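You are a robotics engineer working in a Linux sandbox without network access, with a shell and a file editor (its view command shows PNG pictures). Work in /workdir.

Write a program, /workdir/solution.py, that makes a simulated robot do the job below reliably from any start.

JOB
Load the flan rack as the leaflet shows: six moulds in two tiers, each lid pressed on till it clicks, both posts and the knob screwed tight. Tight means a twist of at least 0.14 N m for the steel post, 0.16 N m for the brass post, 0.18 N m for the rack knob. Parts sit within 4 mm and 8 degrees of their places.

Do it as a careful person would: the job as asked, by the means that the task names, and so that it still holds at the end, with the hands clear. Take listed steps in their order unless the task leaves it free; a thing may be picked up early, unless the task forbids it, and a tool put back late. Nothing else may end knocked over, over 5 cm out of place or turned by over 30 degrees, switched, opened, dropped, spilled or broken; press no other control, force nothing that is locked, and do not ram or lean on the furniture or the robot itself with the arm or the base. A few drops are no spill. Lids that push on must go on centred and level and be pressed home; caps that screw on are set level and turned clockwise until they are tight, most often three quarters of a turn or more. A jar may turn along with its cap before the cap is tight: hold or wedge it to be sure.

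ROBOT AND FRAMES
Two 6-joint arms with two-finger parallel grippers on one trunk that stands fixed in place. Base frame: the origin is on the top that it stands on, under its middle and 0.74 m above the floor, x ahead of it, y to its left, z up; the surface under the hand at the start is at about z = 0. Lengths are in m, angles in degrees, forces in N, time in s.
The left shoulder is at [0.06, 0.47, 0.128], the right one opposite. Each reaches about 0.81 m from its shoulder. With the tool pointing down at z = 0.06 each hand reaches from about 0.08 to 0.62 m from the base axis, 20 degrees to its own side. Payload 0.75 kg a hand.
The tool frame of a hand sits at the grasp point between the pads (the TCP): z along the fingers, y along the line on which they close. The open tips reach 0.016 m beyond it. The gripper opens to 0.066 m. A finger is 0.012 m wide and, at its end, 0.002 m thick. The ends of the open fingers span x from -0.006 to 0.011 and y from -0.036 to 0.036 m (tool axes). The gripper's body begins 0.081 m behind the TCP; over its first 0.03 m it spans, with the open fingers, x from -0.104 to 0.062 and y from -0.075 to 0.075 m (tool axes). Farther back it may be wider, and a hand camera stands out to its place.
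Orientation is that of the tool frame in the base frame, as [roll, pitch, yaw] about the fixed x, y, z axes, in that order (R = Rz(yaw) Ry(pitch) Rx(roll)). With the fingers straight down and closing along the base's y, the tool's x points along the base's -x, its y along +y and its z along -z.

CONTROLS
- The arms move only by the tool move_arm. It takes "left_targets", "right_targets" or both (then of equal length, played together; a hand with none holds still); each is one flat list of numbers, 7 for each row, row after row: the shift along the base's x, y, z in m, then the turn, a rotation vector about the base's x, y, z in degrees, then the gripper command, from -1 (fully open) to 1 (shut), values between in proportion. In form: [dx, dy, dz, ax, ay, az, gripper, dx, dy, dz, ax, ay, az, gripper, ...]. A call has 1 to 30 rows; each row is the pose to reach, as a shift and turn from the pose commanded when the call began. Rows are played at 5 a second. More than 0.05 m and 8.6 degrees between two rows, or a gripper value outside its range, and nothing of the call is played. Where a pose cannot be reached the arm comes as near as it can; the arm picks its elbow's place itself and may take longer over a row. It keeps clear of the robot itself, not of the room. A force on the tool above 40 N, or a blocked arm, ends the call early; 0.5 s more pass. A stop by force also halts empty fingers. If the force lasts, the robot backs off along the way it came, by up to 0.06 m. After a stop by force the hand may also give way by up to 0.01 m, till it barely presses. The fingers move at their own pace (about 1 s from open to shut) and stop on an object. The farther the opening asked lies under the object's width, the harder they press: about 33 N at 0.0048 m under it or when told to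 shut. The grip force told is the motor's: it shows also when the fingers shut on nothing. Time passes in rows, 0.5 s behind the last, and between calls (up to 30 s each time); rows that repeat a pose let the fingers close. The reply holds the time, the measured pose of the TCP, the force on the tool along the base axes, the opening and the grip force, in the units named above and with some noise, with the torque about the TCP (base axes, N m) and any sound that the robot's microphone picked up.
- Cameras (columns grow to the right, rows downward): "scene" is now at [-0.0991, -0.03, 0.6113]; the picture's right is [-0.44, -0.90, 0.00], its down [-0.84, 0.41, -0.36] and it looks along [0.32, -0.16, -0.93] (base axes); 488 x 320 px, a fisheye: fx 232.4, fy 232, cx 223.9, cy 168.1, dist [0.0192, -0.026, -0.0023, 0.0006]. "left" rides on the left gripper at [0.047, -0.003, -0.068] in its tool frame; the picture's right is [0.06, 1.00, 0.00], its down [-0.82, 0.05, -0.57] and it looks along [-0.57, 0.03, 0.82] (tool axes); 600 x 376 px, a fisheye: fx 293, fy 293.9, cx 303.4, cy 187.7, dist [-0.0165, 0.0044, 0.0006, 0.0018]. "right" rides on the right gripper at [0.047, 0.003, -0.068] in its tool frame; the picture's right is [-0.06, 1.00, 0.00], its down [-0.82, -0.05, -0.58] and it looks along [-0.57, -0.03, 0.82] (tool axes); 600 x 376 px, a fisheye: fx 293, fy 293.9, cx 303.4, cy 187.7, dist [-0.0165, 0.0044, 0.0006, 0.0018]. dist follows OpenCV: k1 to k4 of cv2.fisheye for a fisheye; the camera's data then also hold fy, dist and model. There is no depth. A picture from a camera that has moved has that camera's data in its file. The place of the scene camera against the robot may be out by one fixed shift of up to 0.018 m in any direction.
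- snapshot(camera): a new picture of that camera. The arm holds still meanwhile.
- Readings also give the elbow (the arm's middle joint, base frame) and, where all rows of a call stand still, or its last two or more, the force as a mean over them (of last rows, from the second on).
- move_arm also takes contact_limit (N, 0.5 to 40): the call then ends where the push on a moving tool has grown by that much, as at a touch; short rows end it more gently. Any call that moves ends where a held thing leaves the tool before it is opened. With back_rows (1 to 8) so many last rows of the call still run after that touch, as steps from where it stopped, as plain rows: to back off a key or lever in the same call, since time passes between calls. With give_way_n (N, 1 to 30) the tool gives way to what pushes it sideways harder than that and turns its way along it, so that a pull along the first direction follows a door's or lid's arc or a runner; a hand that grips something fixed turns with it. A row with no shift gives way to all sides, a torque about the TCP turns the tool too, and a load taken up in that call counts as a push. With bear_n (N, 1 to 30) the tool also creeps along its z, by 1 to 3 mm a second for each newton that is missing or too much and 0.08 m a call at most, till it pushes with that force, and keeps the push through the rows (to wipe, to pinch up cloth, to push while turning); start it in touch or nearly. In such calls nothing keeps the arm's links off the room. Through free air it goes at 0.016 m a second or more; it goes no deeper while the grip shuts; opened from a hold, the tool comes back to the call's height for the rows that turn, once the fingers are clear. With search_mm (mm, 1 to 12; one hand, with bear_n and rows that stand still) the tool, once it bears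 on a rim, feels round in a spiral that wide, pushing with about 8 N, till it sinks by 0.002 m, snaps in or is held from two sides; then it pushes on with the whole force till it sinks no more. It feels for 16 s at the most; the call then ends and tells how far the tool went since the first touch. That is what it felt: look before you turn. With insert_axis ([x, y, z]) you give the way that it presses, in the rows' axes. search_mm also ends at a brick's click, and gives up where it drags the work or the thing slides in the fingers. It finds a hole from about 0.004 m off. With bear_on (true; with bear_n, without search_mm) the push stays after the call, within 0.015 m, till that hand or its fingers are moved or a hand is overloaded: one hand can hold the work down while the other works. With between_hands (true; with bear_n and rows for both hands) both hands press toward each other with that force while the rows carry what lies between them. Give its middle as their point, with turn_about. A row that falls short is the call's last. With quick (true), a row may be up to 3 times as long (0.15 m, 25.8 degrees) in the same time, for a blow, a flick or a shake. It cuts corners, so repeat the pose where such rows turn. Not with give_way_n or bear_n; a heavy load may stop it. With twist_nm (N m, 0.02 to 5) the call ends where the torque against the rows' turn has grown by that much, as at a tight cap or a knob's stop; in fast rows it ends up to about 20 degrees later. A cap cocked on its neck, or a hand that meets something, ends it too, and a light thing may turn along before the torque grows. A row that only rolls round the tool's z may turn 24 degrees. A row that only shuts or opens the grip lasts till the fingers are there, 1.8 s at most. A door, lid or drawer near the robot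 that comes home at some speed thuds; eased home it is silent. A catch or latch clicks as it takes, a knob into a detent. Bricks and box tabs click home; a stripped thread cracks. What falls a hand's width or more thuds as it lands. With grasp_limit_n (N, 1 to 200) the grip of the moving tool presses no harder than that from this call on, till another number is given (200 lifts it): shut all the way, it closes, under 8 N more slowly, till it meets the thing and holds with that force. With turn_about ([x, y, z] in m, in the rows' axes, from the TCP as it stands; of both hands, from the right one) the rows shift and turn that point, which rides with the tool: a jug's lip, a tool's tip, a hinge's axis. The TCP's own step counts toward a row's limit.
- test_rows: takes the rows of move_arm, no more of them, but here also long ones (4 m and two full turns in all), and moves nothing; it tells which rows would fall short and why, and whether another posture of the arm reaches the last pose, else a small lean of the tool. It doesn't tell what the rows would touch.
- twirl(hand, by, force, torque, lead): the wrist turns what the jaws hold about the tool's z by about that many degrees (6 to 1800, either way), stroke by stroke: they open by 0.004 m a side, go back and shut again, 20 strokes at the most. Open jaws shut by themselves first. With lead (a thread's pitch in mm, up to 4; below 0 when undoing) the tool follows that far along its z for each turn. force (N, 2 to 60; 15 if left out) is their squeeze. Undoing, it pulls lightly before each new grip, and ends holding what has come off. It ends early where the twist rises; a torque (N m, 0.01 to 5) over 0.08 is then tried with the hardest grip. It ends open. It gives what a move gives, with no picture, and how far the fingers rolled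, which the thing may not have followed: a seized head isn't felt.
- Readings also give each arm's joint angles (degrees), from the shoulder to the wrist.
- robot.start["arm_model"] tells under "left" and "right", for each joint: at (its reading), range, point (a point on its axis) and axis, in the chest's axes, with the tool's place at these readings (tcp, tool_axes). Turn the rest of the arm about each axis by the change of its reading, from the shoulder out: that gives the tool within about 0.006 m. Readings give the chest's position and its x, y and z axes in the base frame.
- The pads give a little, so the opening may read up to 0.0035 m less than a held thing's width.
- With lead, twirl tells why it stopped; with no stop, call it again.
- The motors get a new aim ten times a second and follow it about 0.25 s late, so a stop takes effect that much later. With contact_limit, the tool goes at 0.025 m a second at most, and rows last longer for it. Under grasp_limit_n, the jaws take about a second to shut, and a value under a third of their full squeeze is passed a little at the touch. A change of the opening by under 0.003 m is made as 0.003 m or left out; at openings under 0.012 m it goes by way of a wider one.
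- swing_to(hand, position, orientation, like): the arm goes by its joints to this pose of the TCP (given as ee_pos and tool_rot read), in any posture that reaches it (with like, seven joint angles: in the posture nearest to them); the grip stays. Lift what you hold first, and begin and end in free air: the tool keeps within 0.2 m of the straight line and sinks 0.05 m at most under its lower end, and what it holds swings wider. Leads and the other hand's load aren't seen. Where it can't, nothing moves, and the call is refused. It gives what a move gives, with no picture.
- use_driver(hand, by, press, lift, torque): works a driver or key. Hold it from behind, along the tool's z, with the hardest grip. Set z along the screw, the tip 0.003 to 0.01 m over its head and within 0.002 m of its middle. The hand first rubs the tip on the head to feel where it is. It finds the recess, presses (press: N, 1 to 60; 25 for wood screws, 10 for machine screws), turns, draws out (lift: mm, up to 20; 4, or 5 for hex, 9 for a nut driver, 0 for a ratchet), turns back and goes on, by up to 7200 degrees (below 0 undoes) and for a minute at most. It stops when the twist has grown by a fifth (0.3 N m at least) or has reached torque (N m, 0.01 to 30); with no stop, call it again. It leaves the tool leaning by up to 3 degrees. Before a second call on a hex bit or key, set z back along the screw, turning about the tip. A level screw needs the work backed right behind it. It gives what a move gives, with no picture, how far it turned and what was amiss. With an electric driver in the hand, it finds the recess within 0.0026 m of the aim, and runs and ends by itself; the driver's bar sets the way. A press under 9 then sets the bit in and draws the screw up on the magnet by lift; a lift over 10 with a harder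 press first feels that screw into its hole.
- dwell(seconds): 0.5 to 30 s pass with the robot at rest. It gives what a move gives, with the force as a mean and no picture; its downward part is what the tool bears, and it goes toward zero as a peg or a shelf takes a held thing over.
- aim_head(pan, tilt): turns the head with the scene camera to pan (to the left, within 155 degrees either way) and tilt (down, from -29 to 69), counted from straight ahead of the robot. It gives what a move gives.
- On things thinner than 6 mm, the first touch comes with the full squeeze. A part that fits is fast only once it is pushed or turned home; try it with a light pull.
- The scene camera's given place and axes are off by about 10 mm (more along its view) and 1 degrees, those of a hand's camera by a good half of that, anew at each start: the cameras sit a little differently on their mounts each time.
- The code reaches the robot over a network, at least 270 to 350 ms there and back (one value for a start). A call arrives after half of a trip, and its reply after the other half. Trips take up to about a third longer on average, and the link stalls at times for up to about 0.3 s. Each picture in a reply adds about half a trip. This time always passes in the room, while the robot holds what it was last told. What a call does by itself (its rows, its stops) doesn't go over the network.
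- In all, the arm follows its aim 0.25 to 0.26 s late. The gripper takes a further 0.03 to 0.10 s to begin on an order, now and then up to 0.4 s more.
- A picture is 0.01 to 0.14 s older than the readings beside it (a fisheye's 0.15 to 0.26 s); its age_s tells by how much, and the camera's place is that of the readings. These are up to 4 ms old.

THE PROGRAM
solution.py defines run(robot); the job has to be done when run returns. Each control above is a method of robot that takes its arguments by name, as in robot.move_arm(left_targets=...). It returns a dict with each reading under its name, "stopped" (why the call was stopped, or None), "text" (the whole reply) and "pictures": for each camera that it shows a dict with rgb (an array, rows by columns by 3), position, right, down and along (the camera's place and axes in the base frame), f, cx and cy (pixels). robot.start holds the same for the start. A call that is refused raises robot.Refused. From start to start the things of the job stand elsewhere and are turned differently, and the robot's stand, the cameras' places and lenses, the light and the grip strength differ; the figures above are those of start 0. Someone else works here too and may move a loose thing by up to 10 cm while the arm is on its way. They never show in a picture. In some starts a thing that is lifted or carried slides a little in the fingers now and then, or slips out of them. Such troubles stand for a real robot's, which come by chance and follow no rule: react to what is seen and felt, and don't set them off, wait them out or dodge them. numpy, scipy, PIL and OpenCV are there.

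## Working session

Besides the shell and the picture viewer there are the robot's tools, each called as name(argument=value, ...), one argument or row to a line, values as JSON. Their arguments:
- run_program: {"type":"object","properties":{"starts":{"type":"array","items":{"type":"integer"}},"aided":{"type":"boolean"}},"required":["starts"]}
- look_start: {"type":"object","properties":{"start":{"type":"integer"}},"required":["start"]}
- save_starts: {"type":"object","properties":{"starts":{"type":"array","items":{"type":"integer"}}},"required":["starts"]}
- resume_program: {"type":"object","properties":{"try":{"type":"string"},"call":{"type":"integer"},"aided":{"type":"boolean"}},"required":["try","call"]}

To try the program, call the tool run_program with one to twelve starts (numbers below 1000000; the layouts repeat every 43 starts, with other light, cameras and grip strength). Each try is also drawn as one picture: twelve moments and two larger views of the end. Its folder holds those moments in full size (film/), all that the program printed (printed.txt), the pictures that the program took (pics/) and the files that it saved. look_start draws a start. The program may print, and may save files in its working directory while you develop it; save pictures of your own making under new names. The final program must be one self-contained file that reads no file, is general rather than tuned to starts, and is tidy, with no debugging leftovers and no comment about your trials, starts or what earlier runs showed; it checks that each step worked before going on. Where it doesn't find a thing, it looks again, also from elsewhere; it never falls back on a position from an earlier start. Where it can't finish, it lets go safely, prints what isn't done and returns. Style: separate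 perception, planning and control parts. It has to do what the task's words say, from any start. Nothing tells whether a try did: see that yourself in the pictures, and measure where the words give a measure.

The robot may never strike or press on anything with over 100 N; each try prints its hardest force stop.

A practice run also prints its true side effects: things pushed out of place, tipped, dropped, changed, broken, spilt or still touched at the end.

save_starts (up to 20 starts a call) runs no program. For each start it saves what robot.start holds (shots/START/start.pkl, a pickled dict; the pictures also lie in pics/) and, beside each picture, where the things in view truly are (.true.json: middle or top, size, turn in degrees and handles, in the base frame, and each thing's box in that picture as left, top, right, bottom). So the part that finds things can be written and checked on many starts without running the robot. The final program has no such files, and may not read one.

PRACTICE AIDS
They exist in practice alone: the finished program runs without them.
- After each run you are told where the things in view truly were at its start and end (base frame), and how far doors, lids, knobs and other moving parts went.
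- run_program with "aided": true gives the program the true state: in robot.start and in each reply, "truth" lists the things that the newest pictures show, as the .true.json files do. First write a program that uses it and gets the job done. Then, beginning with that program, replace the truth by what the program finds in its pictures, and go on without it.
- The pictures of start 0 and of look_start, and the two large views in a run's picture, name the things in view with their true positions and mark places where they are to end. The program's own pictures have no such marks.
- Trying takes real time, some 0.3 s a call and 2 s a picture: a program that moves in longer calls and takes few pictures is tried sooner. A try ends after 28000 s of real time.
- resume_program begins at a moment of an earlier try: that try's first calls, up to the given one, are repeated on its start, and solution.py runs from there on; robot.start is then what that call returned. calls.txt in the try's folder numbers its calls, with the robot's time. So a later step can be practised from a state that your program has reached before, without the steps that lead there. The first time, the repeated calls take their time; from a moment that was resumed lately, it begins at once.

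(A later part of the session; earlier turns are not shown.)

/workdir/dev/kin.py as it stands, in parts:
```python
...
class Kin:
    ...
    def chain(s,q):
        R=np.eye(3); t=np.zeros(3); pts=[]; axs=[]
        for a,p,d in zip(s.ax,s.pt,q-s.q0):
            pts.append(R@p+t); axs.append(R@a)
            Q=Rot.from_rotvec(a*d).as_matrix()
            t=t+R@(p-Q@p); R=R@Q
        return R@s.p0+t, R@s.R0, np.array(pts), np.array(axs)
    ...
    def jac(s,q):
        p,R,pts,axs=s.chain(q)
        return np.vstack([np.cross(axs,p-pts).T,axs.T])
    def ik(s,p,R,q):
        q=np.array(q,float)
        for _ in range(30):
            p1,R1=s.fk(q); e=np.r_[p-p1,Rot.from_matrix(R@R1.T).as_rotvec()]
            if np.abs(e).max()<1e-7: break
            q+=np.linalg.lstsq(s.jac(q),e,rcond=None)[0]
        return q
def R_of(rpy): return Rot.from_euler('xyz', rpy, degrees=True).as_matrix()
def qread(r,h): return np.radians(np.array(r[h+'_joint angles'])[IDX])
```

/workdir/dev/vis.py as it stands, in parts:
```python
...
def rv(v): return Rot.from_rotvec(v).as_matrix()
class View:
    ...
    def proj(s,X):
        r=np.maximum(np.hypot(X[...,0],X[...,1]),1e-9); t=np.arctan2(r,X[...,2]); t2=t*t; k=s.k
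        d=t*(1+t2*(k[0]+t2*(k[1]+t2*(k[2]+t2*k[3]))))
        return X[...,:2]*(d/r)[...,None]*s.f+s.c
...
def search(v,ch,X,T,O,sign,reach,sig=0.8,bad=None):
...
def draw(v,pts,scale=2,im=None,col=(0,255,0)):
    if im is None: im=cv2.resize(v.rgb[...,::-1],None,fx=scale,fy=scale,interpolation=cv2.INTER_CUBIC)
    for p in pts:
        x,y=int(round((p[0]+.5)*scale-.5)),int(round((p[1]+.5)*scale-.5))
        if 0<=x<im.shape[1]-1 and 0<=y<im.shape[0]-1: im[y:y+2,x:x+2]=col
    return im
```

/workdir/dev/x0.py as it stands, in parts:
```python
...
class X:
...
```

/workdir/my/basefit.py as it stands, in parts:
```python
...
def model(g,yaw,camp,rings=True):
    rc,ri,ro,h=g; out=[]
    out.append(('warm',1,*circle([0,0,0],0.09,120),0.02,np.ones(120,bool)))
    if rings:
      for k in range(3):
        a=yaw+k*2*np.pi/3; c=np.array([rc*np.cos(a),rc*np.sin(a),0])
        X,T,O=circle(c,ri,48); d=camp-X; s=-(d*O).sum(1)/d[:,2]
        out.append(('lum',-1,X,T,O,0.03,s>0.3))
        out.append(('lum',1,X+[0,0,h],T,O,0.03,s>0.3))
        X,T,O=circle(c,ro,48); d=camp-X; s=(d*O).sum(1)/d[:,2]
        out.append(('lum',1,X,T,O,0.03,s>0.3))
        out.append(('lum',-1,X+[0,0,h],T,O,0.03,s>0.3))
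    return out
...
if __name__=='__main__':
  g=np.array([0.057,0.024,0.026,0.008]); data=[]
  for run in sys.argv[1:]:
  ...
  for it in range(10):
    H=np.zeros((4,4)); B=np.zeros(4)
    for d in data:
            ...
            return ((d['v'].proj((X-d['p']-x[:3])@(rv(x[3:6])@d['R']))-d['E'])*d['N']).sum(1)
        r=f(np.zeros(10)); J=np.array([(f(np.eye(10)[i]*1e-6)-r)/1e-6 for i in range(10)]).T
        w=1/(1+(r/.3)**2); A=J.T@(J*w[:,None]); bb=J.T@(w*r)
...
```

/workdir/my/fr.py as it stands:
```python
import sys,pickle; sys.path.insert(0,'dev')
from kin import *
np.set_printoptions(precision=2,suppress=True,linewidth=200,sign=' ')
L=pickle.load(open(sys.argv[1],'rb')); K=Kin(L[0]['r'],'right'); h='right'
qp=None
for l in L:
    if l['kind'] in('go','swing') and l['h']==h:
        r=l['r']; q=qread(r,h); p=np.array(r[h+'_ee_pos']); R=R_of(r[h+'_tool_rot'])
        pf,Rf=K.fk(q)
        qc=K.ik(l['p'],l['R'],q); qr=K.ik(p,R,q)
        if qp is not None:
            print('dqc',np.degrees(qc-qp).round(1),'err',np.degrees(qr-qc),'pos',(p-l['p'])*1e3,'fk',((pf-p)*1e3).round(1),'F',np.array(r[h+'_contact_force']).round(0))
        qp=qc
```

View /workdir/my/a.png

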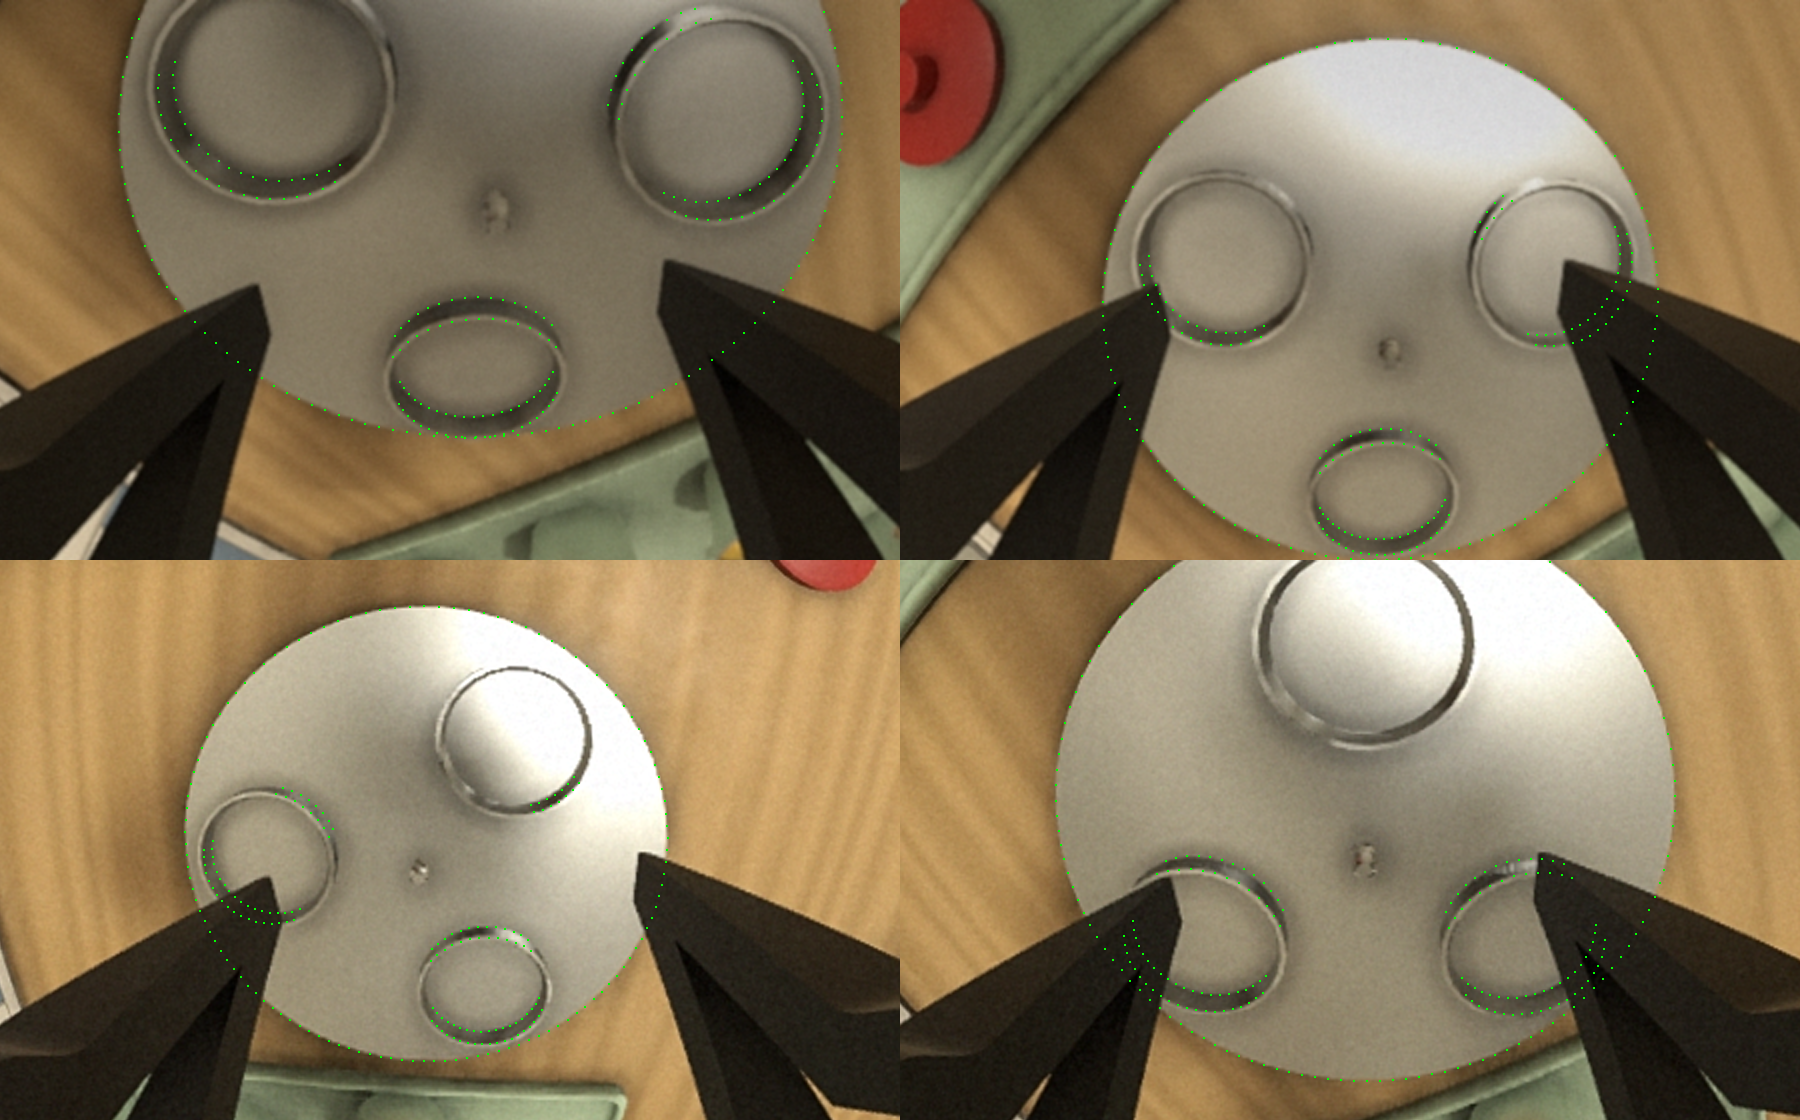

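```bash
cd /workdir && python3 - <<'EOF'
s=open('my/basefit.py').read()
s=s.replace("rc,ri,ro,h=g;","rc,ri,ro,h,rt=g;").replace("out.append(('lum',1,X+[0,0,h],T,O,0.03,s>0.3))","out.append(('lum',1,X+[0,0,h]+(rt-ri)*O,T,O,0.03,s>0.1))").replace("out.append(('lum',-1,X,T,O,0.03,s>0.3))","out.append(('lum',-1,X,T,O,0.03,s>0.1))")
s=s.replace("g=np.array([0.057,0.024,0.026,0.008])","g=np.array([0.0555,0.0232,0.026,0.007,0.0245])").replace("np.zeros((4,4)); B=np.zeros(4)","np.zeros((5,5)); B=np.zeros(5)").replace("np.zeros(10)","np.zeros(11)").replace("np.eye(10)","np.eye(11)").replace("for i in range(10)]","for i in range(11)]").replace("S[:,:4]","S[:,:5]").replace("S[:,4]","S[:,5]")
open('my/basefit.py','w').write(s)
EOF
python3 my/basefit.py runs/004_start1 runs/004_start2 | tail -3
cat > my/err.py <<'EOF'
import sys,pickle; sys.path.insert(0,'dev')
from vis import *; from kin import *
np.set_printoptions(precision=2,suppress=True,linewidth=200,sign=' ')
D=pickle.load(open('my/poses.pkl','rb'))
for d in D:
    if d['run'].endswith(sys.argv[1]):
        print(d['tag'],np.degrees(qread(d['last'],'right')).round(0),'dp',(d['p']-d['pr'])*1e3,'dR',Rot.from_matrix(d['R']@d['Rr'].T).as_rotvec(degrees=True))
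EOF
python3 my/err.py 1 | head -42
```

```text
[ 55.82  23.11  26.01   6.72  24.51] 0.11183587809497664
[ 55.82  23.11  26.01   6.72  24.52] 0.11223582079971925
[ 55.82  23.11  26.01   6.72  24.52] 0.11197631693229664
wide [55. 19. 95.  0. 54. -2.] dp [ 2.08 -1.2  -2.73] dR [ 0.68  0.42  1.08]
wide [55. 17. 94. -1. 61.  2.] dp [ 2.17 -1.27 -3.11] dR [ 0.79  0.61  1.2 ]
wide [ 54.  23.  83.   1.  71. -17.] dp [ 2.48 -1.06 -3.61] dR [ 1.15  0.97  1.29]
wide [ 55.  25.  80.   0.  84.   1.] dp [ 2.16 -1.89 -3.14] dR [ 1.4   1.38  1.26]
wide [ 58.  27.  74.  -1.  83. -12.] dp [ 2.88 -1.17 -3.2 ] dR [ 1.12  1.34  1.28]
wide [ 58.  19.  92.   0.  68. -12.] dp [ 1.77 -0.04 -3.18] dR [ 0.96  0.95  1.13]
wide [57. 29. 69.  0. 91. -1.] dp [ 2.7  -2.72 -3.32] dR [ 1.48  1.43  1.41]
wide [ 55.  30.  69.  -4.  90. -26.] dp [ 1.94 -1.54 -3.89] dR [ 1.23  1.52  1.23]
wide [56. 14. 94.  2. 63. -9.] dp [ 2.16 -0.41 -2.96] dR [ 0.89  0.62  1.23]
wide [ 58.  16.  86.   0.  76.   1.] dp [ 2.62 -0.94 -2.75] dR [ 1.03  1.05  1.32]
wide [ 52.  23.  86.   7.  65. -47.] dp [ 2.01  0.02 -3.56] dR [ 1.14  0.72  1.15]
wide [ 62.  26.  70. -11.  87.  98.] dp [-0.2  -2.05 -2.43] dR [ 0.01  1.    1.16]
wide [ 56.  31.  65.   7.  92.  49.] dp [ 2.26 -2.94 -2.  ] dR [ 1.43  1.04  1.3 ]
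wide [ 57.  31.  66.   4.  88.  49.] dp [ 2.15 -2.47 -1.81] dR [ 1.09  0.97  1.27]
wide [60. 26. 70. -2. 86. 80.] dp [ 0.56 -2.13 -1.92] dR [ 0.53  0.72  1.29]
wide [ 59.  30.  61.  -6.  92. 107.] dp [-0.51 -2.26 -2.52] dR [ 0.21  0.86  1.26]
wide [ 56.  22.  78.  -2.  85. -34.] dp [ 2.5  -0.01 -3.8 ] dR [ 0.99  1.55  1.34]
wide [ 64.  29.  79. -10.  77. 106.] dp [-0.55 -1.21 -2.35] dR [-0.11  0.92  0.98]
wide [ 54.  26.  79.  -4.  81. -44.] dp [ 1.67 -0.34 -3.98] dR [ 1.02  1.49  1.15]
wide [ 57.  26.  73.   2.  89.  18.] dp [ 2.88 -2.45 -2.6 ] dR [ 1.42  1.37  1.34]
wide [ 57.  22.  76.   0.  83. -33.] dp [ 2.91 -0.44 -3.98] dR [ 1.14  1.32  1.45]
wide [56. 24. 84. -2. 70. 35.] dp [ 1.82 -2.95 -2.2 ] dR [ 0.95  0.74  1.29]
fr [56. 25. 82. -0. 74.  0.] dp [ 2.19 -1.57 -2.91] dR [ 1.13  1.    1.24]
fr [56. 26. 82. -0. 74.  0.] dp [ 2.06 -1.76 -3.06] dR [ 1.13  1.02  1.25]
fr [56. 26. 81. -0. 74. -0.] dp [ 2.08 -1.54 -2.9 ] dR [ 1.07  0.99  1.23]
fr [56. 26. 81. -0. 74. -0.] dp [ 2.04 -1.53 -2.99] dR [ 1.07  0.96  1.2 ]
fr [56. 26. 82. -0. 74. -0.] dp [ 2.39 -1.53 -2.93] dR [ 1.14  1.05  1.24]
fr [57. 26. 83. -0. 73.  1.] dp [ 2.29 -1.16 -2.82] dR [ 1.08  1.03  1.21]
fr [57. 26. 83. -0. 74.  0.] dp [ 2.13 -1.3  -3.11] dR [ 1.1   1.05  1.17]
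fr [57. 26. 81. -0. 74.  0.] dp [ 2.23 -1.27 -3.12] dR [ 1.08  1.02  1.23]
fr [57. 27. 80. -0. 74.  0.] dp [ 2.24 -1.7  -2.91] dR [ 1.13  1.01  1.23]
fr [57. 27. 80. -0. 74.  0.] dp [ 2.45 -1.64 -3.06] dR [ 1.13  1.04  1.22]
fr [57. 27. 81. -0. 74.  0.] dp [ 2.2  -1.53 -2.91] dR [ 1.07  1.    1.21]
fr [56. 26. 84. -0. 73. -0.] dp [ 2.21 -1.37 -2.77] dR [ 1.12  1.05  1.22]
fr [56. 26. 82. -0. 74. -0.] dp [ 2.45 -1.51 -2.97] dR [ 1.14  1.06  1.25]
fr [56. 26. 82. -0. 74. -0.] dp [ 2.34 -1.75 -3.18] dR [ 1.13  1.07  1.24]
fr [56. 26. 82. -0. 75. -0.] dp [ 2.15 -1.53 -3.26] dR [ 1.13  1.04  1.24]
fr [56. 26. 82. -0. 74.  0.] dp [ 2.18 -1.5  -3.07] dR [ 1.11  0.99  1.21]
fr [56. 26. 82. -0. 74.  0.] dp [ 2.25 -1.66 -2.76] dR [ 1.13  1.    1.23]
fr [56. 26. 82. -0. 72.  0.] dp [ 2.17 -1.54 -3.03] dR [ 1.09  0.99  1.22]
fr [56. 26. 82. -0. 74.  0.] dp [ 2.29 -1.47 -2.83] dR [ 1.13  1.03  1.2 ]
grip [56. 26. 82. -0. 74.  0.] dp [ 2.12 -1.35 -2.81] dR [ 1.11  0.99  1.19]
```

```bash
cd /workdir && python3 my/err.py 2 | sed -n '1,30p' | awk 'NR%2==1'; cat > my/errfit.py <<'EOF'
import sys,pickle; sys.path.insert(0,'dev')
from vis import *; from kin import *
from scipy.optimize import least_squares
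np.set_printoptions(precision=2,suppress=True,linewidth=200,sign=' ')
D=pickle.load(open('my/poses.pkl','rb'))
for run in sorted(set(d['run'] for d in D)):
    st=pickle.load(open(run+'/log.pkl','rb'))[0]['r']; K=Kin(st,'right')
    S=[d for d in D if d['run']==run and d['tag']!='grip']
    S=S[:23]
    for d in S:
        r=d['last']; d['tp']=np.array(r['right_ee_pos']); d['tR']=R_of(r['right_tool_rot']); d['q']=K.ik(d['tp'],d['tR'],qread(r,'right'))
    cp=np.mean([d['tR'].T@(d['pr']-d['tp']) for d in S],0); cR=Rot.from_matrix([d['tR'].T@d['Rr'] for d in S]).mean().as_matrix()
    print(run,'cam nominal',cp*1e3,Rot.from_matrix(cR).as_rotvec(degrees=True))
    qm=np.mean([d['q'] for d in S],0)
    def res(x,mode):
        out=[]
        for d in S:
            q=d['q']; dq=np.radians(x[6:12])
            if mode>=1: dq=dq+np.radians(x[16:22]*np.sin(q-qm))
            if mode>=2: dq=dq+np.radians(x[22:28]*(np.cos(q-qm)-1))
            if mode>=3: dq=dq+np.radians(x[28:34]*(np.sin(2*(q-qm))-2*np.sin(q-qm))+x[34:40]*(np.cos(2*(q-qm))-1))
            p,R=K.fk(q+dq); p=p+R@(cp+x[:3]*1e-3); R=R@rv(np.radians(x[3:6]))@cR
            Q=rv([0,0,np.radians(x[15])]); pt=d['c']+x[12:15]*1e-3+Q@(d['p']-d['c']); Rt=Q@d['R']
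            out.append(np.r_[(p-pt)*1e3/0.2,Rot.from_matrix(R@Rt.T).as_rotvec(degrees=True)/0.05])
        return np.array(out)
    sig=np.r_[[4]*3,[.5]*3,[1.5]*6,.4,.4,2,1,[3]*12,[1]*12]
    for mode in (0,1,2,3):
        x=least_squares(lambda x:np.r_[res(x,mode).ravel(),x/sig],np.zeros(40)).x
        print(mode,'rms',np.sqrt((res(x,mode)**2).mean(0))*np.r_[[.2]*3,[.05]*3],'\n cam',x[:6],'off',x[6:12],'base',x[12:16],'\n sin',x[16:22],'cos',x[22:28], x[28:] if mode==3 else '')
EOF
python3 my/errfit.py
```

```text
wide [59. 19. 96.  0. 54. -2.] dp [-6.64 -7.03 -2.12] dR [-0.26 -1.01  0.13]
wide [ 59.  23.  84.   1.  71. -17.] dp [-3.68 -7.16 -0.66] dR [-0.26 -0.7   0.03]
wide [ 63.  26.  75.  -0.  83. -12.] dp [-3.8  -5.15 -0.08] dR [-0.23 -0.66 -0.21]
wide [62. 29. 70.  0. 90. -1.] dp [-5.32 -3.61 -0.05] dR [-0.17 -0.67 -0.3 ]
wide [61. 13. 95.  2. 63. -9.] dp [-5.97 -5.9  -1.86] dR [-0.3  -0.93  0.04]
wide [ 56.  23.  87.   7.  65. -47.] dp [-0.05 -8.15 -0.84] dR [-0.59 -0.84  0.02]
wide [ 60.  31.  66.   7.  91.  49.] dp [-8.68  2.   -0.86] dR [ 0.3  -1.23 -0.52]
wide [64. 25. 70. -2. 86. 80.] dp [-9.54  6.18 -2.63] dR [ 0.1  -1.57 -0.12]
wide [ 61.  21.  79.  -2.  84. -35.] dp [-0.78 -5.02  0.64] dR [-0.57 -0.39 -0.08]
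wide [ 59.  25.  80.  -4.  81. -44.] dp [-0.45 -6.01  1.45] dR [-0.59 -0.43 -0.04]
wide [ 61.  22.  77.   0.  83. -33.] dp [-1.52 -5.35 -0.08] dR [-0.47 -0.68 -0.16]
fr [61. 25. 83.  0. 73. -0.] dp [-6.39 -5.47 -0.64] dR [-0.14 -0.84 -0.07]
fr [60. 25. 82.  0. 73. -1.] dp [-6.02 -5.49 -0.4 ] dR [-0.13 -0.78 -0.05]
fr [60. 25. 83.  0. 73. -0.] dp [-6.12 -5.62 -0.62] dR [-0.15 -0.8  -0.06]
fr [ 61.  25.  84.   0.  73.   0.] dp [-6.22 -5.38 -0.46] dR [-0.14 -0.76 -0.06]
runs/004_start1 cam nominal [ 47.06   2.96 -68.78] [-26.91 -28.48  90.16]
0 rms [ 0.42  0.35  0.17  0.07  0.12  0.12] 
 cam [-0.05 -1.08 -0.47 -0.17 -0.41 -0.28] off [-0.49  0.11 -0.59  1.3   0.58 -2.64] base [ 0.39  0.57  5.68  0.88] 
 sin [ 0.  0.  0.  0.  0.  0.] cos [ 0.  0.  0.  0.  0.  0.] 
1 rms [ 0.43  0.36  0.16  0.08  0.09  0.08] 
 cam [-0.13 -1.11 -1.04 -0.15 -0.39 -0.28] off [-0.49  0.1  -0.44  1.33  0.43 -2.64] base [ 0.37  0.54  5.6   0.88] 
 sin [ 0.13 -0.14 -0.15  0.62 -0.01  0.17] cos [ 0.  0.  0.  0.  0.  0.] 
2 rms [ 0.38  0.32  0.17  0.08  0.09  0.05] 
 cam [-0.19 -1.11 -0.62 -0.13 -0.38 -0.29] off [-0.5   0.11 -0.27  1.35  0.24 -2.7 ] base [ 0.32  0.46  4.23  0.84] 
 sin [ 0.18 -0.18 -0.16  0.65  0.02  0.1 ] cos [-10.58  -1.11   0.74   2.92  -0.44  -0.31] 
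3 rms [ 0.37  0.3   0.17  0.07  0.09  0.05] 
 cam [-0.2  -1.09 -0.51 -0.12 -0.38 -0.29] off [-0.51  0.1  -0.26  1.36  0.24 -2.73] base [ 0.31  0.44  4.12  0.83] 
 sin [ 0.16 -0.18 -0.15  0.67  0.01  0.04] cos [-6.09 -0.43  0.3   1.66 -0.18  0.35] [-0.05 -0.2   0.11 -0.01  0.07 -0.13 -2.7  -0.19  0.11  0.74 -0.06 -0.26]
runs/004_start2 cam nominal [ 47.05   2.81 -68.72] [-26.8  -28.53  90.25]
0 rms [ 0.36  0.24  0.2   0.06  0.07  0.1 ] 
 cam [ 8.91 -0.37 -5.32 -0.68 -0.15 -0.11] off [ 0.68  0.56  0.24 -1.48 -0.92 -1.13] base [ 0.22  0.29  0.33  2.38] 
 sin [ 0.  0.  0.  0.  0.  0.] cos [ 0.  0.  0.  0.  0.  0.] 
1 rms [ 0.35  0.25  0.18  0.06  0.06  0.1 ] 
 cam [ 8.85 -0.3  -5.73 -0.69 -0.13 -0.11] off [ 0.68  0.44  0.38 -1.48 -0.96 -1.13] base [ 0.01 -0.08  0.98  2.37] 
 sin [ 0.3  -0.04 -0.15  0.2   0.05  0.03] cos [ 0.  0.  0.  0.  0.  0.] 
2 rms [ 0.28  0.24  0.17  0.05  0.06  0.09] 
 cam [ 8.92 -0.35 -6.3  -0.69 -0.13 -0.11] off [ 0.69  0.42  0.26 -1.48 -0.82 -1.1 ] base [ 0.07  0.02  2.28  2.4 ] 
 sin [ 0.24  0.04 -0.12  0.17  0.03  0.07] cos [10.29 -2.98  0.83  1.24  0.04  0.21] 
3 rms [ 0.26  0.24  0.17  0.05  0.06  0.08] 
 cam [ 8.91 -0.38 -6.32 -0.69 -0.13 -0.11] off [ 0.7   0.43  0.27 -1.49 -0.84 -1.07] base [ 0.07  0.02  2.16  2.41] 
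 sin [ 0.32  0.06 -0.13  0.15  0.05  0.11] cos [ 5.82 -1.3   0.28  0.32 -0.03 -0.43] [ 0.19  0.06 -0.31 -0.13  0.11  0.09  2.58 -0.57  0.17  0.14  0.02  0.27]
```

```bash
cd /workdir && python3 -c "
import pickle,cv2,numpy as np
L=pickle.load(open('runs/003_start1/log.pkl','rb'))
seen={}
for r in L:
    for t in r.get('truth',[]): seen[t['name']]=t
for k in seen: print(seen[k])
L=pickle.load(open('runs/004_start2/log.pkl','rb'))
S=[l for l in L if l['kind']=='snap']
g=[l['r']['pictures'][l['c']]['rgb'][...,::-1] for l in S if l['tag']=='grip']
f=lambda i:(255*(i/255.)**0.55).astype(np.uint8)
a=cv2.resize(f(g[4][120:300,120:480]),None,fx=4,fy=4,interpolation=cv2.INTER_CUBIC)
b=cv2.resize(f(g[2][120:300,120:480]),None,fx=4,fy=4,interpolation=cv2.INTER_CUBIC)
cv2.imwrite('my/a.png',np.vstack([a,b]))
"
```

```text
{'name': 'flan rack base', 'centre': [0.325, -0.072, 0.013], 'size': [0.18, 0.18, 0.026], 'yaw': -98.0, 'tilt': 0, 'foot_top_z': [0.0, 0.026]}
{'name': 'flan mould', 'centre': [0.468, 0.1, 0.027], 'size': [0.054, 0.054, 0.042], 'yaw': -90.0, 'tilt': 0, 'foot_top_z': [0.006, 0.048]}
{'name': 'rack shelf', 'centre': [0.406, 0.282, 0.013], 'size': [0.18, 0.18, 0.014], 'yaw': -90.0, 'tilt': 0, 'foot_top_z': [0.006, 0.02]}
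{'name': 'rack cover', 'centre': [0.406, -0.422, 0.013], 'size': [0.18, 0.18, 0.014], 'yaw': -90.0, 'tilt': 0, 'foot_top_z': [0.006, 0.02]}
{'name': 'mould lid', 'centre': [0.468, -0.24, 0.017], 'size': [0.06, 0.06, 0.021], 'yaw': -90.0, 'tilt': 0, 'foot_top_z': [0.006, 0.027]}
{'name': 'steel post', 'centre': [0.312, 0.168, 0.052], 'size': [0.019, 0.019, 0.092], 'yaw': -90.0, 'tilt': 0, 'foot_top_z': [0.006, 0.098]}
```

View /workdir/my/a.png

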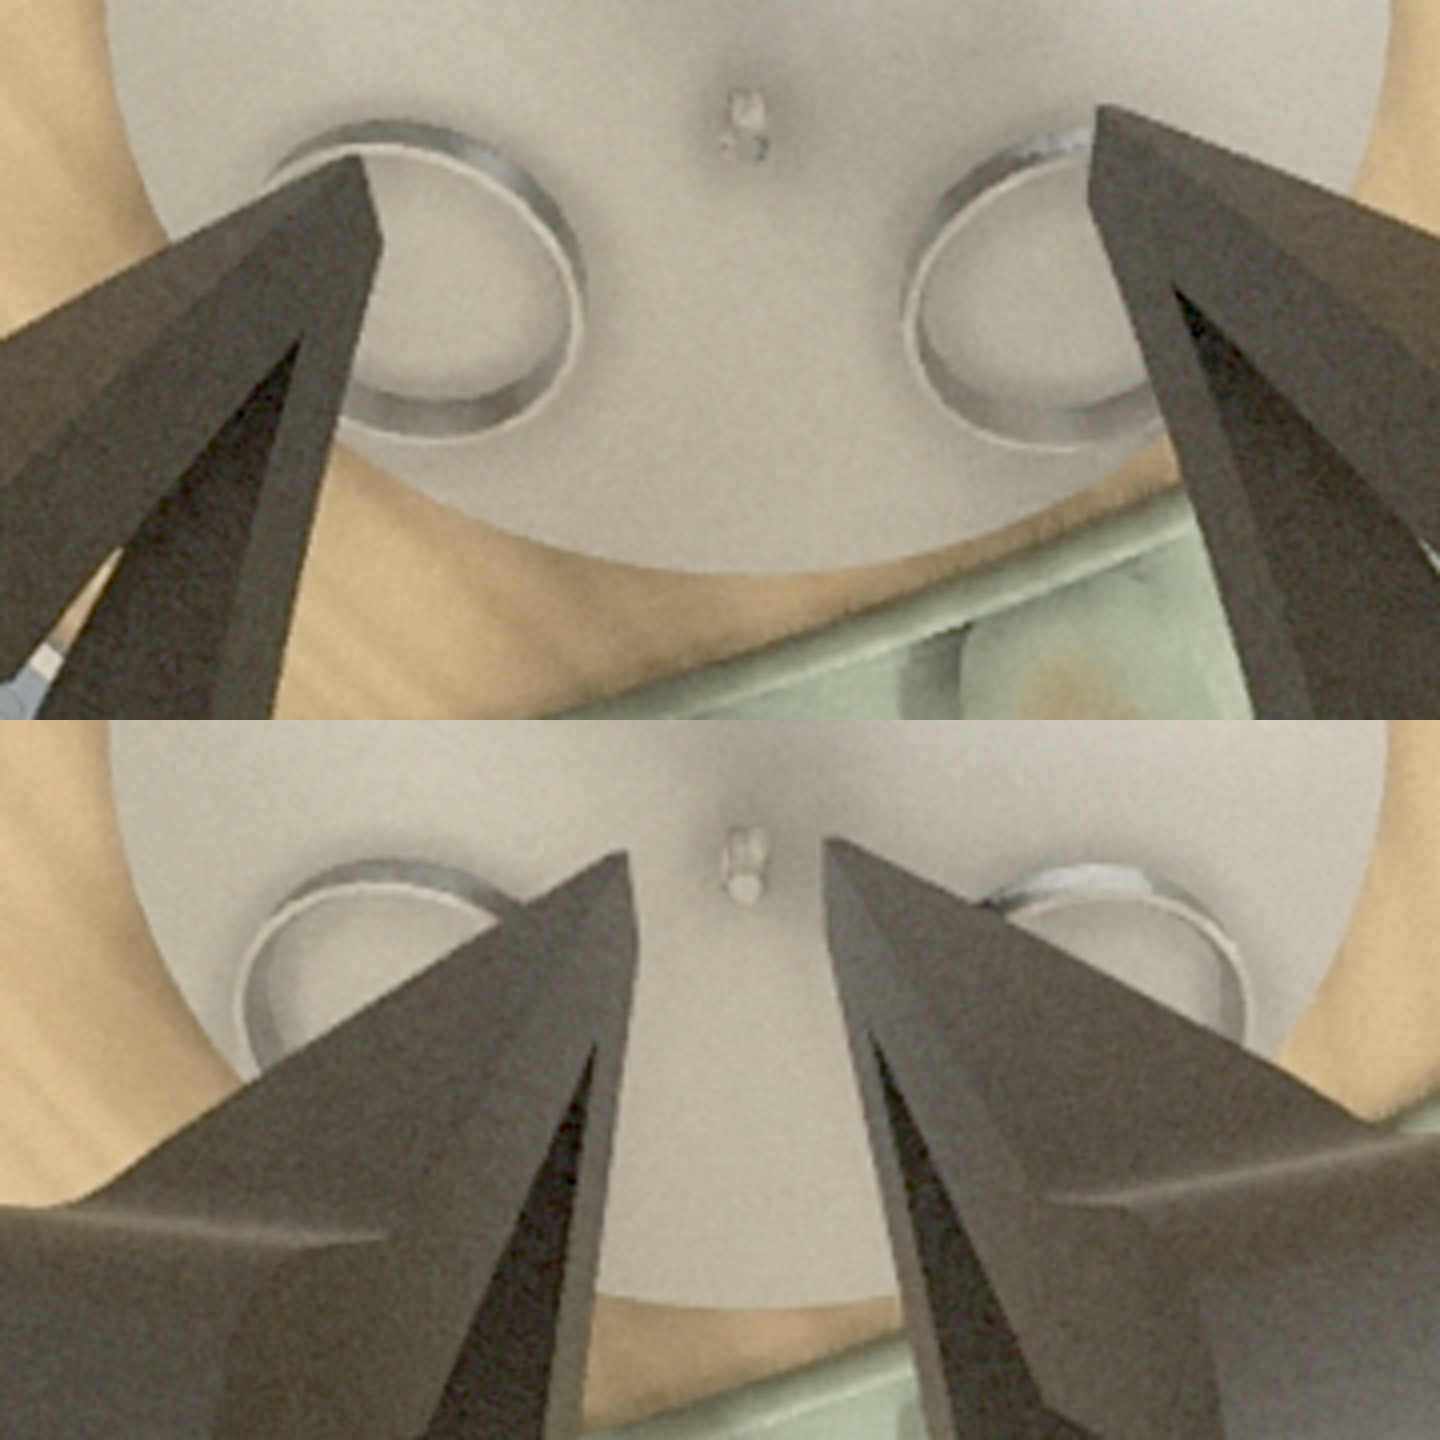

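```bash
cd /workdir && cat > my/fing.py <<'EOF'
import sys,pickle; sys.path.insert(0,'dev')
from vis import *; from kin import *
from scipy.optimize import least_squares
np.set_printoptions(precision=2,suppress=True,linewidth=200,sign=' ')
def lines(g,gap):
    x1,x2,e,x3,e3,t,x4,y4,z2=g*1e-3; zt=0.016; X=[];T=[];O=[]
    for s in(1,-1):
        h=gap/2
        for a,b,o,n,lo,hi in (([x1,h+e,zt],[x2,h+e,z2],[0,-1,0],8,.2,.8),([x2,h+e,z2],[x3,h+e3,-0.024],[0,-1,0],20,.08,1),([x1,h+e+t,zt],[x4,h+y4,-0.009],[1,1,0],16,.08,1)):
            a,b,o=[np.array(u,float)*[1,s,1] for u in(a,b,o)]
            f=np.linspace(lo,hi,n)[:,None]; X.append(a+f*(b-a)); T.append(np.tile((b-a)/np.linalg.norm(b-a),(n,1))); O.append(np.tile(o,(n,1)))
    return np.vstack(X),np.vstack(T),np.vstack(O)
g=np.array([4,-3,0,-14,0,1,11,9,16.])
cams={'runs/004_start1':[-0.05,-1.08,-0.47,-0.17,-0.41,-0.28],'runs/004_start2':[8.91,-0.37,-5.32,-0.68,-0.15,-0.11]}
cp=np.array([47.06,2.9,-68.75])*1e-3; cR=rv(np.radians([-26.85,-28.5,90.2]))
data=[]
for i,run in enumerate(cams):
    for l in pickle.load(open(run+'/log.pkl','rb')):
        if l['kind']=='snap' and l['tag']=='grip' and l['last']['right_finger_gap']>0.01: data.append((i,View(l['r']['pictures']['right']),l['last']['right_finger_gap']))
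c0=np.array(list(cams.values())); x=np.r_[g,c0.ravel()]
def pose(x,i): c=x[9+6*i:15+6*i]; return cp+c[:3]*1e-3, rv(np.radians(c[3:]))@cR
for reach in (20,15,10,6,4,3,2,2):
    obs=[]
    for i,v,gap in data:
        p,R=pose(x,i); X,T,O=lines(x[:9],gap)
        e,n,st=search(v,'lin',(X-p)@R,T@R,O@R,1,reach); obs.append((e,n,st>0.05))
    def f(y):
        out=[]
        for (i,v,gap),(e,n,ok) in zip(data,obs):
            p,R=pose(y,i); out.append(((v.proj((lines(y[:9],gap)[0]-p)@R)-e)*n).sum(1)[ok])
        return np.concatenate(out)
    x=least_squares(lambda y:np.r_[f(y),((y[9:].reshape(2,6)-c0)/[.15,.15,30,.05,.05,3]).ravel()*reach/10,(y[:9]-g)/30],x,loss='soft_l1',f_scale=reach/8).x
print(x[:9]); print(x[9:].reshape(2,6)); print(np.median(np.abs(f(x))))
ims=[draw(v,v.proj((lines(x[:9],gap)[0]-pose(x,i)[0])@pose(x,i)[1]),2)[200:640,200:1000] for i,v,gap in (data[2],data[3],data[4],data[7])]
cv2.imwrite('my/a.png',np.vstack([np.hstack(ims[:2]),np.hstack(ims[2:])]))
EOF
python3 my/fing.py
```

```text
[  8.53  -1.42  -0.04 -15.81   4.01   1.68  13.33  13.18  16.07]
[[-0.04 -0.96  1.66 -0.18 -0.42  0.26]
 [ 8.9   0.23 -4.91 -0.6  -0.14  0.38]]
0.08562307801869971
```

View /workdir/my/a.png

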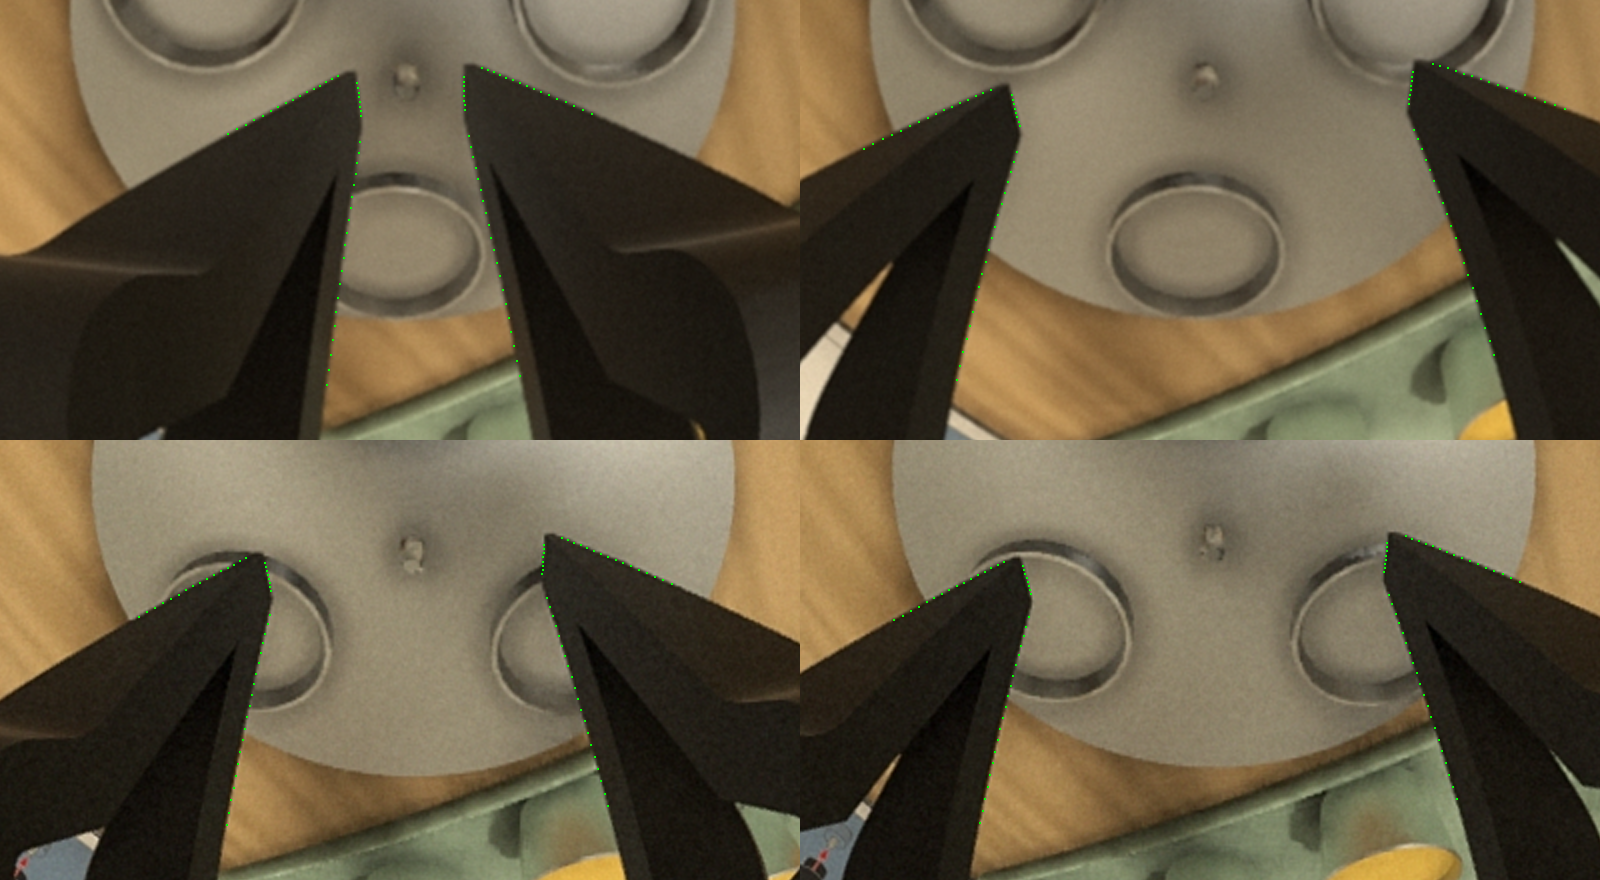

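```bash
cd /workdir
cat > my/stiff.py <<'EOF'
import sys,pickle; sys.path.insert(0,'dev')
from kin import *
np.set_printoptions(precision=3,suppress=True,linewidth=200,sign=' ')
for run in sys.argv[1:]:
  L=pickle.load(open(run+'/log.pkl','rb'))
  for h in ('right',):
    K=Kin(L[0]['r'],h); rows=[]; qp=None
    for l in L:
        if l['kind'] in('go','swing') and l['h']==h:
            if l.get('g',-1)!=-1: break
            r=l['r']; q=qread(r,h); p=np.array(r[h+'_ee_pos']); R=R_of(r[h+'_tool_rot'])
            qc=K.ik(l['p'],l['R'],q); qr=K.ik(p,R,q); J=K.jac(qr)
            tau=J.T@np.r_[r[h+'_contact_force'],r[h+'_wrist_torque']]
            _,_,pts,axs=K.chain(qr)
            lev=lambda P:np.cross(axs,P-pts)@np.array([0,0,-1.])
            if qp is not None: rows.append((np.degrees(qr-qc),tau,lev(pts[2]),lev(pts[4]),lev(p),np.degrees(qr-qp)))
            qp=qr
    E,T,A,B,C,DQ=map(np.array,zip(*rows))
    for j in range(6):
        X=np.c_[T[:,j],np.ones(len(E))]
        c=np.linalg.lstsq(X,E[:,j],rcond=None)[0]; res=(E[:,j]-X@c).std()
        X2=np.c_[T[:,j],C[:,j]-0.0]
        c2=np.linalg.lstsq(X2,E[:,j],rcond=None)[0]; res2=(E[:,j]-X2@c2).std()
        m=np.abs(DQ[:,j])>0.5
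        X3=np.c_[-np.sign(DQ[m,j]),np.ones(m.sum())]; c3=np.linalg.lstsq(X3,E[m,j],rcond=None)[0]
        print(run[-1],j,'deg/Nm,const',c,round(res,3),'| deg/Nm, deg/m',c2,round(res2,3),'| f,c',c3,(E[m,j]-X3@c3).std().round(3),'lever',C[:,j].mean().round(3))
EOF
python3 my/stiff.py runs/004_start1 runs/004_start2
```

```text
1 0 deg/Nm,const [ 0.377  0.007] 0.154 | deg/Nm, deg/m [ 0.376  0.   ] 0.154 | f,c [ 0.206  0.025] 0.06 lever 0.0
1 1 deg/Nm,const [-0.082  0.922] 0.503 | deg/Nm, deg/m [-0.079  1.974] 0.508 | f,c [ 0.608  1.068] 0.188 lever 0.465
1 2 deg/Nm,const [ 0.169  0.488] 0.193 | deg/Nm, deg/m [ 0.17   1.723] 0.189 | f,c [ 0.513  0.59 ] 0.214 lever 0.283
1 3 deg/Nm,const [ 0.065 -0.06 ] 0.11 | deg/Nm, deg/m [ 0.11   3.316] 0.104 | f,c [ 0.082 -0.033] 0.13 lever 0.001
1 4 deg/Nm,const [-0.048  0.102] 0.189 | deg/Nm, deg/m [-0.03   0.484] 0.189 | f,c [ 0.135  0.009] 0.182 lever -0.006
1 5 deg/Nm,const [ 3.31   0.117] 0.163 | deg/Nm, deg/m [    3.225  5978.356] 0.164 | f,c [ 0.417  0.025] 0.158 lever 0.0
2 0 deg/Nm,const [ 0.511 -0.022] 0.21 | deg/Nm, deg/m [ 0.506  0.   ] 0.21 | f,c [ 0.325 -0.011] 0.146 lever 0.0
2 1 deg/Nm,const [-0.027  0.772] 0.526 | deg/Nm, deg/m [-0.024  1.662] 0.529 | f,c [ 0.584  1.045] 0.235 lever 0.463
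2 2 deg/Nm,const [ 0.159  0.667] 0.261 | deg/Nm, deg/m [ 0.16   2.339] 0.268 | f,c [ 0.366  0.7  ] 0.247 lever 0.283
2 3 deg/Nm,const [ 0.178  0.049] 0.139 | deg/Nm, deg/m [ 0.095  6.909] 0.128 | f,c [ 0.081 -0.023] 0.156 lever 0.001
2 4 deg/Nm,const [-0.04  -0.095] 0.201 | deg/Nm, deg/m [-0.053  5.868] 0.196 | f,c [ 0.13  -0.071] 0.192 lever -0.005
2 5 deg/Nm,const [ 2.982 -0.052] 0.159 | deg/Nm, deg/m [    3.001 -3606.657] 0.156 | f,c [ 0.307 -0.049] 0.183 lever -0.0
```

```bash
cd /workdir && python3 my/fr.py runs/004_start2/log.pkl | cut -c1-150 | sed -n '59,68p'; python3 my/fr.py runs/004_start1/log.pkl | cut -c1-150 | sed -n '62,68p'; python3 - <<'EOF'
import pickle
L=pickle.load(open('runs/004_start1/log.pkl','rb'))
for l in L:
    if l['kind']=='go' and l['g']!=-1: print(l['r']['t'], [x for x in l['r']['text'].split('\n') if 'left' not in x][1:8])
EOF
```

```text
dqc [-0.  0. -0. -0.  0. -0.] err [-0.09  0.9   0.92  0.1  -0.11 -0.23] pos [ -2.1   -4.48 -11.8 ] fk [-0.1 -0.3 -0.2] F [-2. -5. -2.]
dqc [-0.  0. -0. -0.  0.  0.] err [-0.09  0.92  0.86  0.1  -0.08 -0.13] pos [ -2.    -4.38 -11.7 ] fk [ 0.   0.1  0.2] F [-0. -2. -2.]
dqc [ 0.  0. -0.  0.  0. -0.] err [-0.08  0.84  0.79 -0.01  0.17 -0.19] pos [ -2.    -4.88 -10.7 ] fk [ 0.1 -0.  -0.3] F [-3. -7. -1.]
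dqc [-0.  0. -0. -0.  0.  0.] err [-0.05  0.86  0.69 -0.01  0.14 -0.16] pos [ -1.9   -4.28 -10.4 ] fk [ 0.4  0.1 -0.1] F [-0. -3.  0.]
dqc [-0. -0. -0. -0.  0.  0.] err [-0.07  0.85  0.77 -0.   -0.42 -0.18] pos [ -1.    -2.98 -10.7 ] fk [ 0.2  0.   0.2] F [ 2.  2.  0.]
dqc [  0.   -2.2  -6.3  -0.    8.5 -29.3] err [-0.13  1.5   1.19 -0.05 -0.32  0.4 ] pos [ -0.9   -4.08 -18.2 ] fk [-0.4  0.3  0.3] F [-0. -0. -3.]
dqc [-0.   0.  -0.   0.1 -0.  90. ] err [-0.08  1.42  0.66 -0.11 -0.07 -0.28] pos [ -0.3   -2.68 -14.9 ] fk [ 0.2  0.2  0.3] F [ 2.  3. -1.]
dqc [ 0.  0. -0.  0. -0. -0.] err [-0.09  1.34  0.7  -0.02  0.02 -0.2 ] pos [ -0.8   -2.98 -14.4 ] fk [ 0.   0.1 -0.2] F [-1. -0. -2.]
dqc [ 0.  0. -0.  0.  0. -0.] err [-0.02  0.87  0.92 -0.1  -0.49  0.05] pos [ -1.56  -3.28 -11.7 ] fk [ 0.2  0.1  0.5] F [ 0. -0. -0.]
dqc [ 0.  0.  0.  0.  0.  0.] err [-0.    0.87  0.9  -0.1  -0.48  0.07] pos [ -1.66  -3.18 -11.6 ] fk [ 0.3 -0.   0.4] F [ 0.  0. -0.]
dqc [  0.   -2.2  -6.3  -0.    8.5 -33.6] err [-0.05  1.9   0.96  0.03  0.03  0.58] pos [ -2.06  -3.68 -20.3 ] fk [ 0.   0.1  0.6] F [-0. -1. -5.]
dqc [-0.  -0.   0.   0.1 -0.  90. ] err [ 0.    1.6   0.78  0.1  -0.02 -0.44] pos [ -2.06  -2.48 -17.  ] fk [-0.1  0.7  0.4] F [ 2.  2. -2.]
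dqc [ 0.  0. -0. -0.  0.  0.] err [ 0.02  1.58  0.69  0.13 -0.13 -0.32] pos [ -1.86  -1.68 -16.4 ] fk [-0.4  0.3  0.6] F [ 3.  4. -1.]
124.9 ['right_ee_pos: [0.3176, -0.0852, 0.0779]', 'right_tool_rot: [-179.9, -1.9, -123.8]', 'right_contact_force: [-2.9, -4.3, -1.5]', 'right_mean force: [-1.85, -4.09, -1.77]', 'right_wrist_torque: [0.12, -0.04, 0.07]', 'right_finger_gap: 0.05', 'right_grip_force: 0.0']
127.6 ['right_ee_pos: [0.3181, -0.0837, 0.0781]', 'right_tool_rot: [-179.9, -1.3, -123.8]', 'right_contact_force: [3.5, 2.5, 0.5]', 'right_mean force: [2.44, 2.99, 0.12]', 'right_wrist_torque: [-0.09, 0.07, 0.04]', 'right_finger_gap: 0.033', 'right_grip_force: 0.0']
130.2 ['right_ee_pos: [0.3179, -0.0837, 0.0782]', 'right_tool_rot: [-179.9, -1.3, -123.8]', 'right_contact_force: [1.2, -0.7, -0.8]', 'right_mean force: [0.81, 0.4, -1.19]', 'right_wrist_torque: [0.13, -0.05, 0.06]', 'right_finger_gap: 0.0169', 'right_grip_force: 0.0']
132.8 ['right_ee_pos: [0.3179, -0.0836, 0.0783]', 'right_tool_rot: [-179.9, -1.3, -123.7]', 'right_contact_force: [0.3, -0.1, -0.4]', 'right_mean force: [0.69, 0.53, -0.18]', 'right_wrist_torque: [-0.03, 0.13, 0.05]', 'right_finger_gap: 0.0', 'right_grip_force: 25.0']
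151.1 ['right_ee_pos: [0.3176, -0.082, 0.1236]', 'right_tool_rot: [-178.3, -1.3, -179.7]', 'right_contact_force: [2.6, 4.0, -0.6]', 'right_mean force: [2.56, 3.39, -1.53]', 'right_wrist_torque: [-0.13, -0.03, 0.12]', 'right_finger_gap: 0.0203', 'right_grip_force: 0.1']
```

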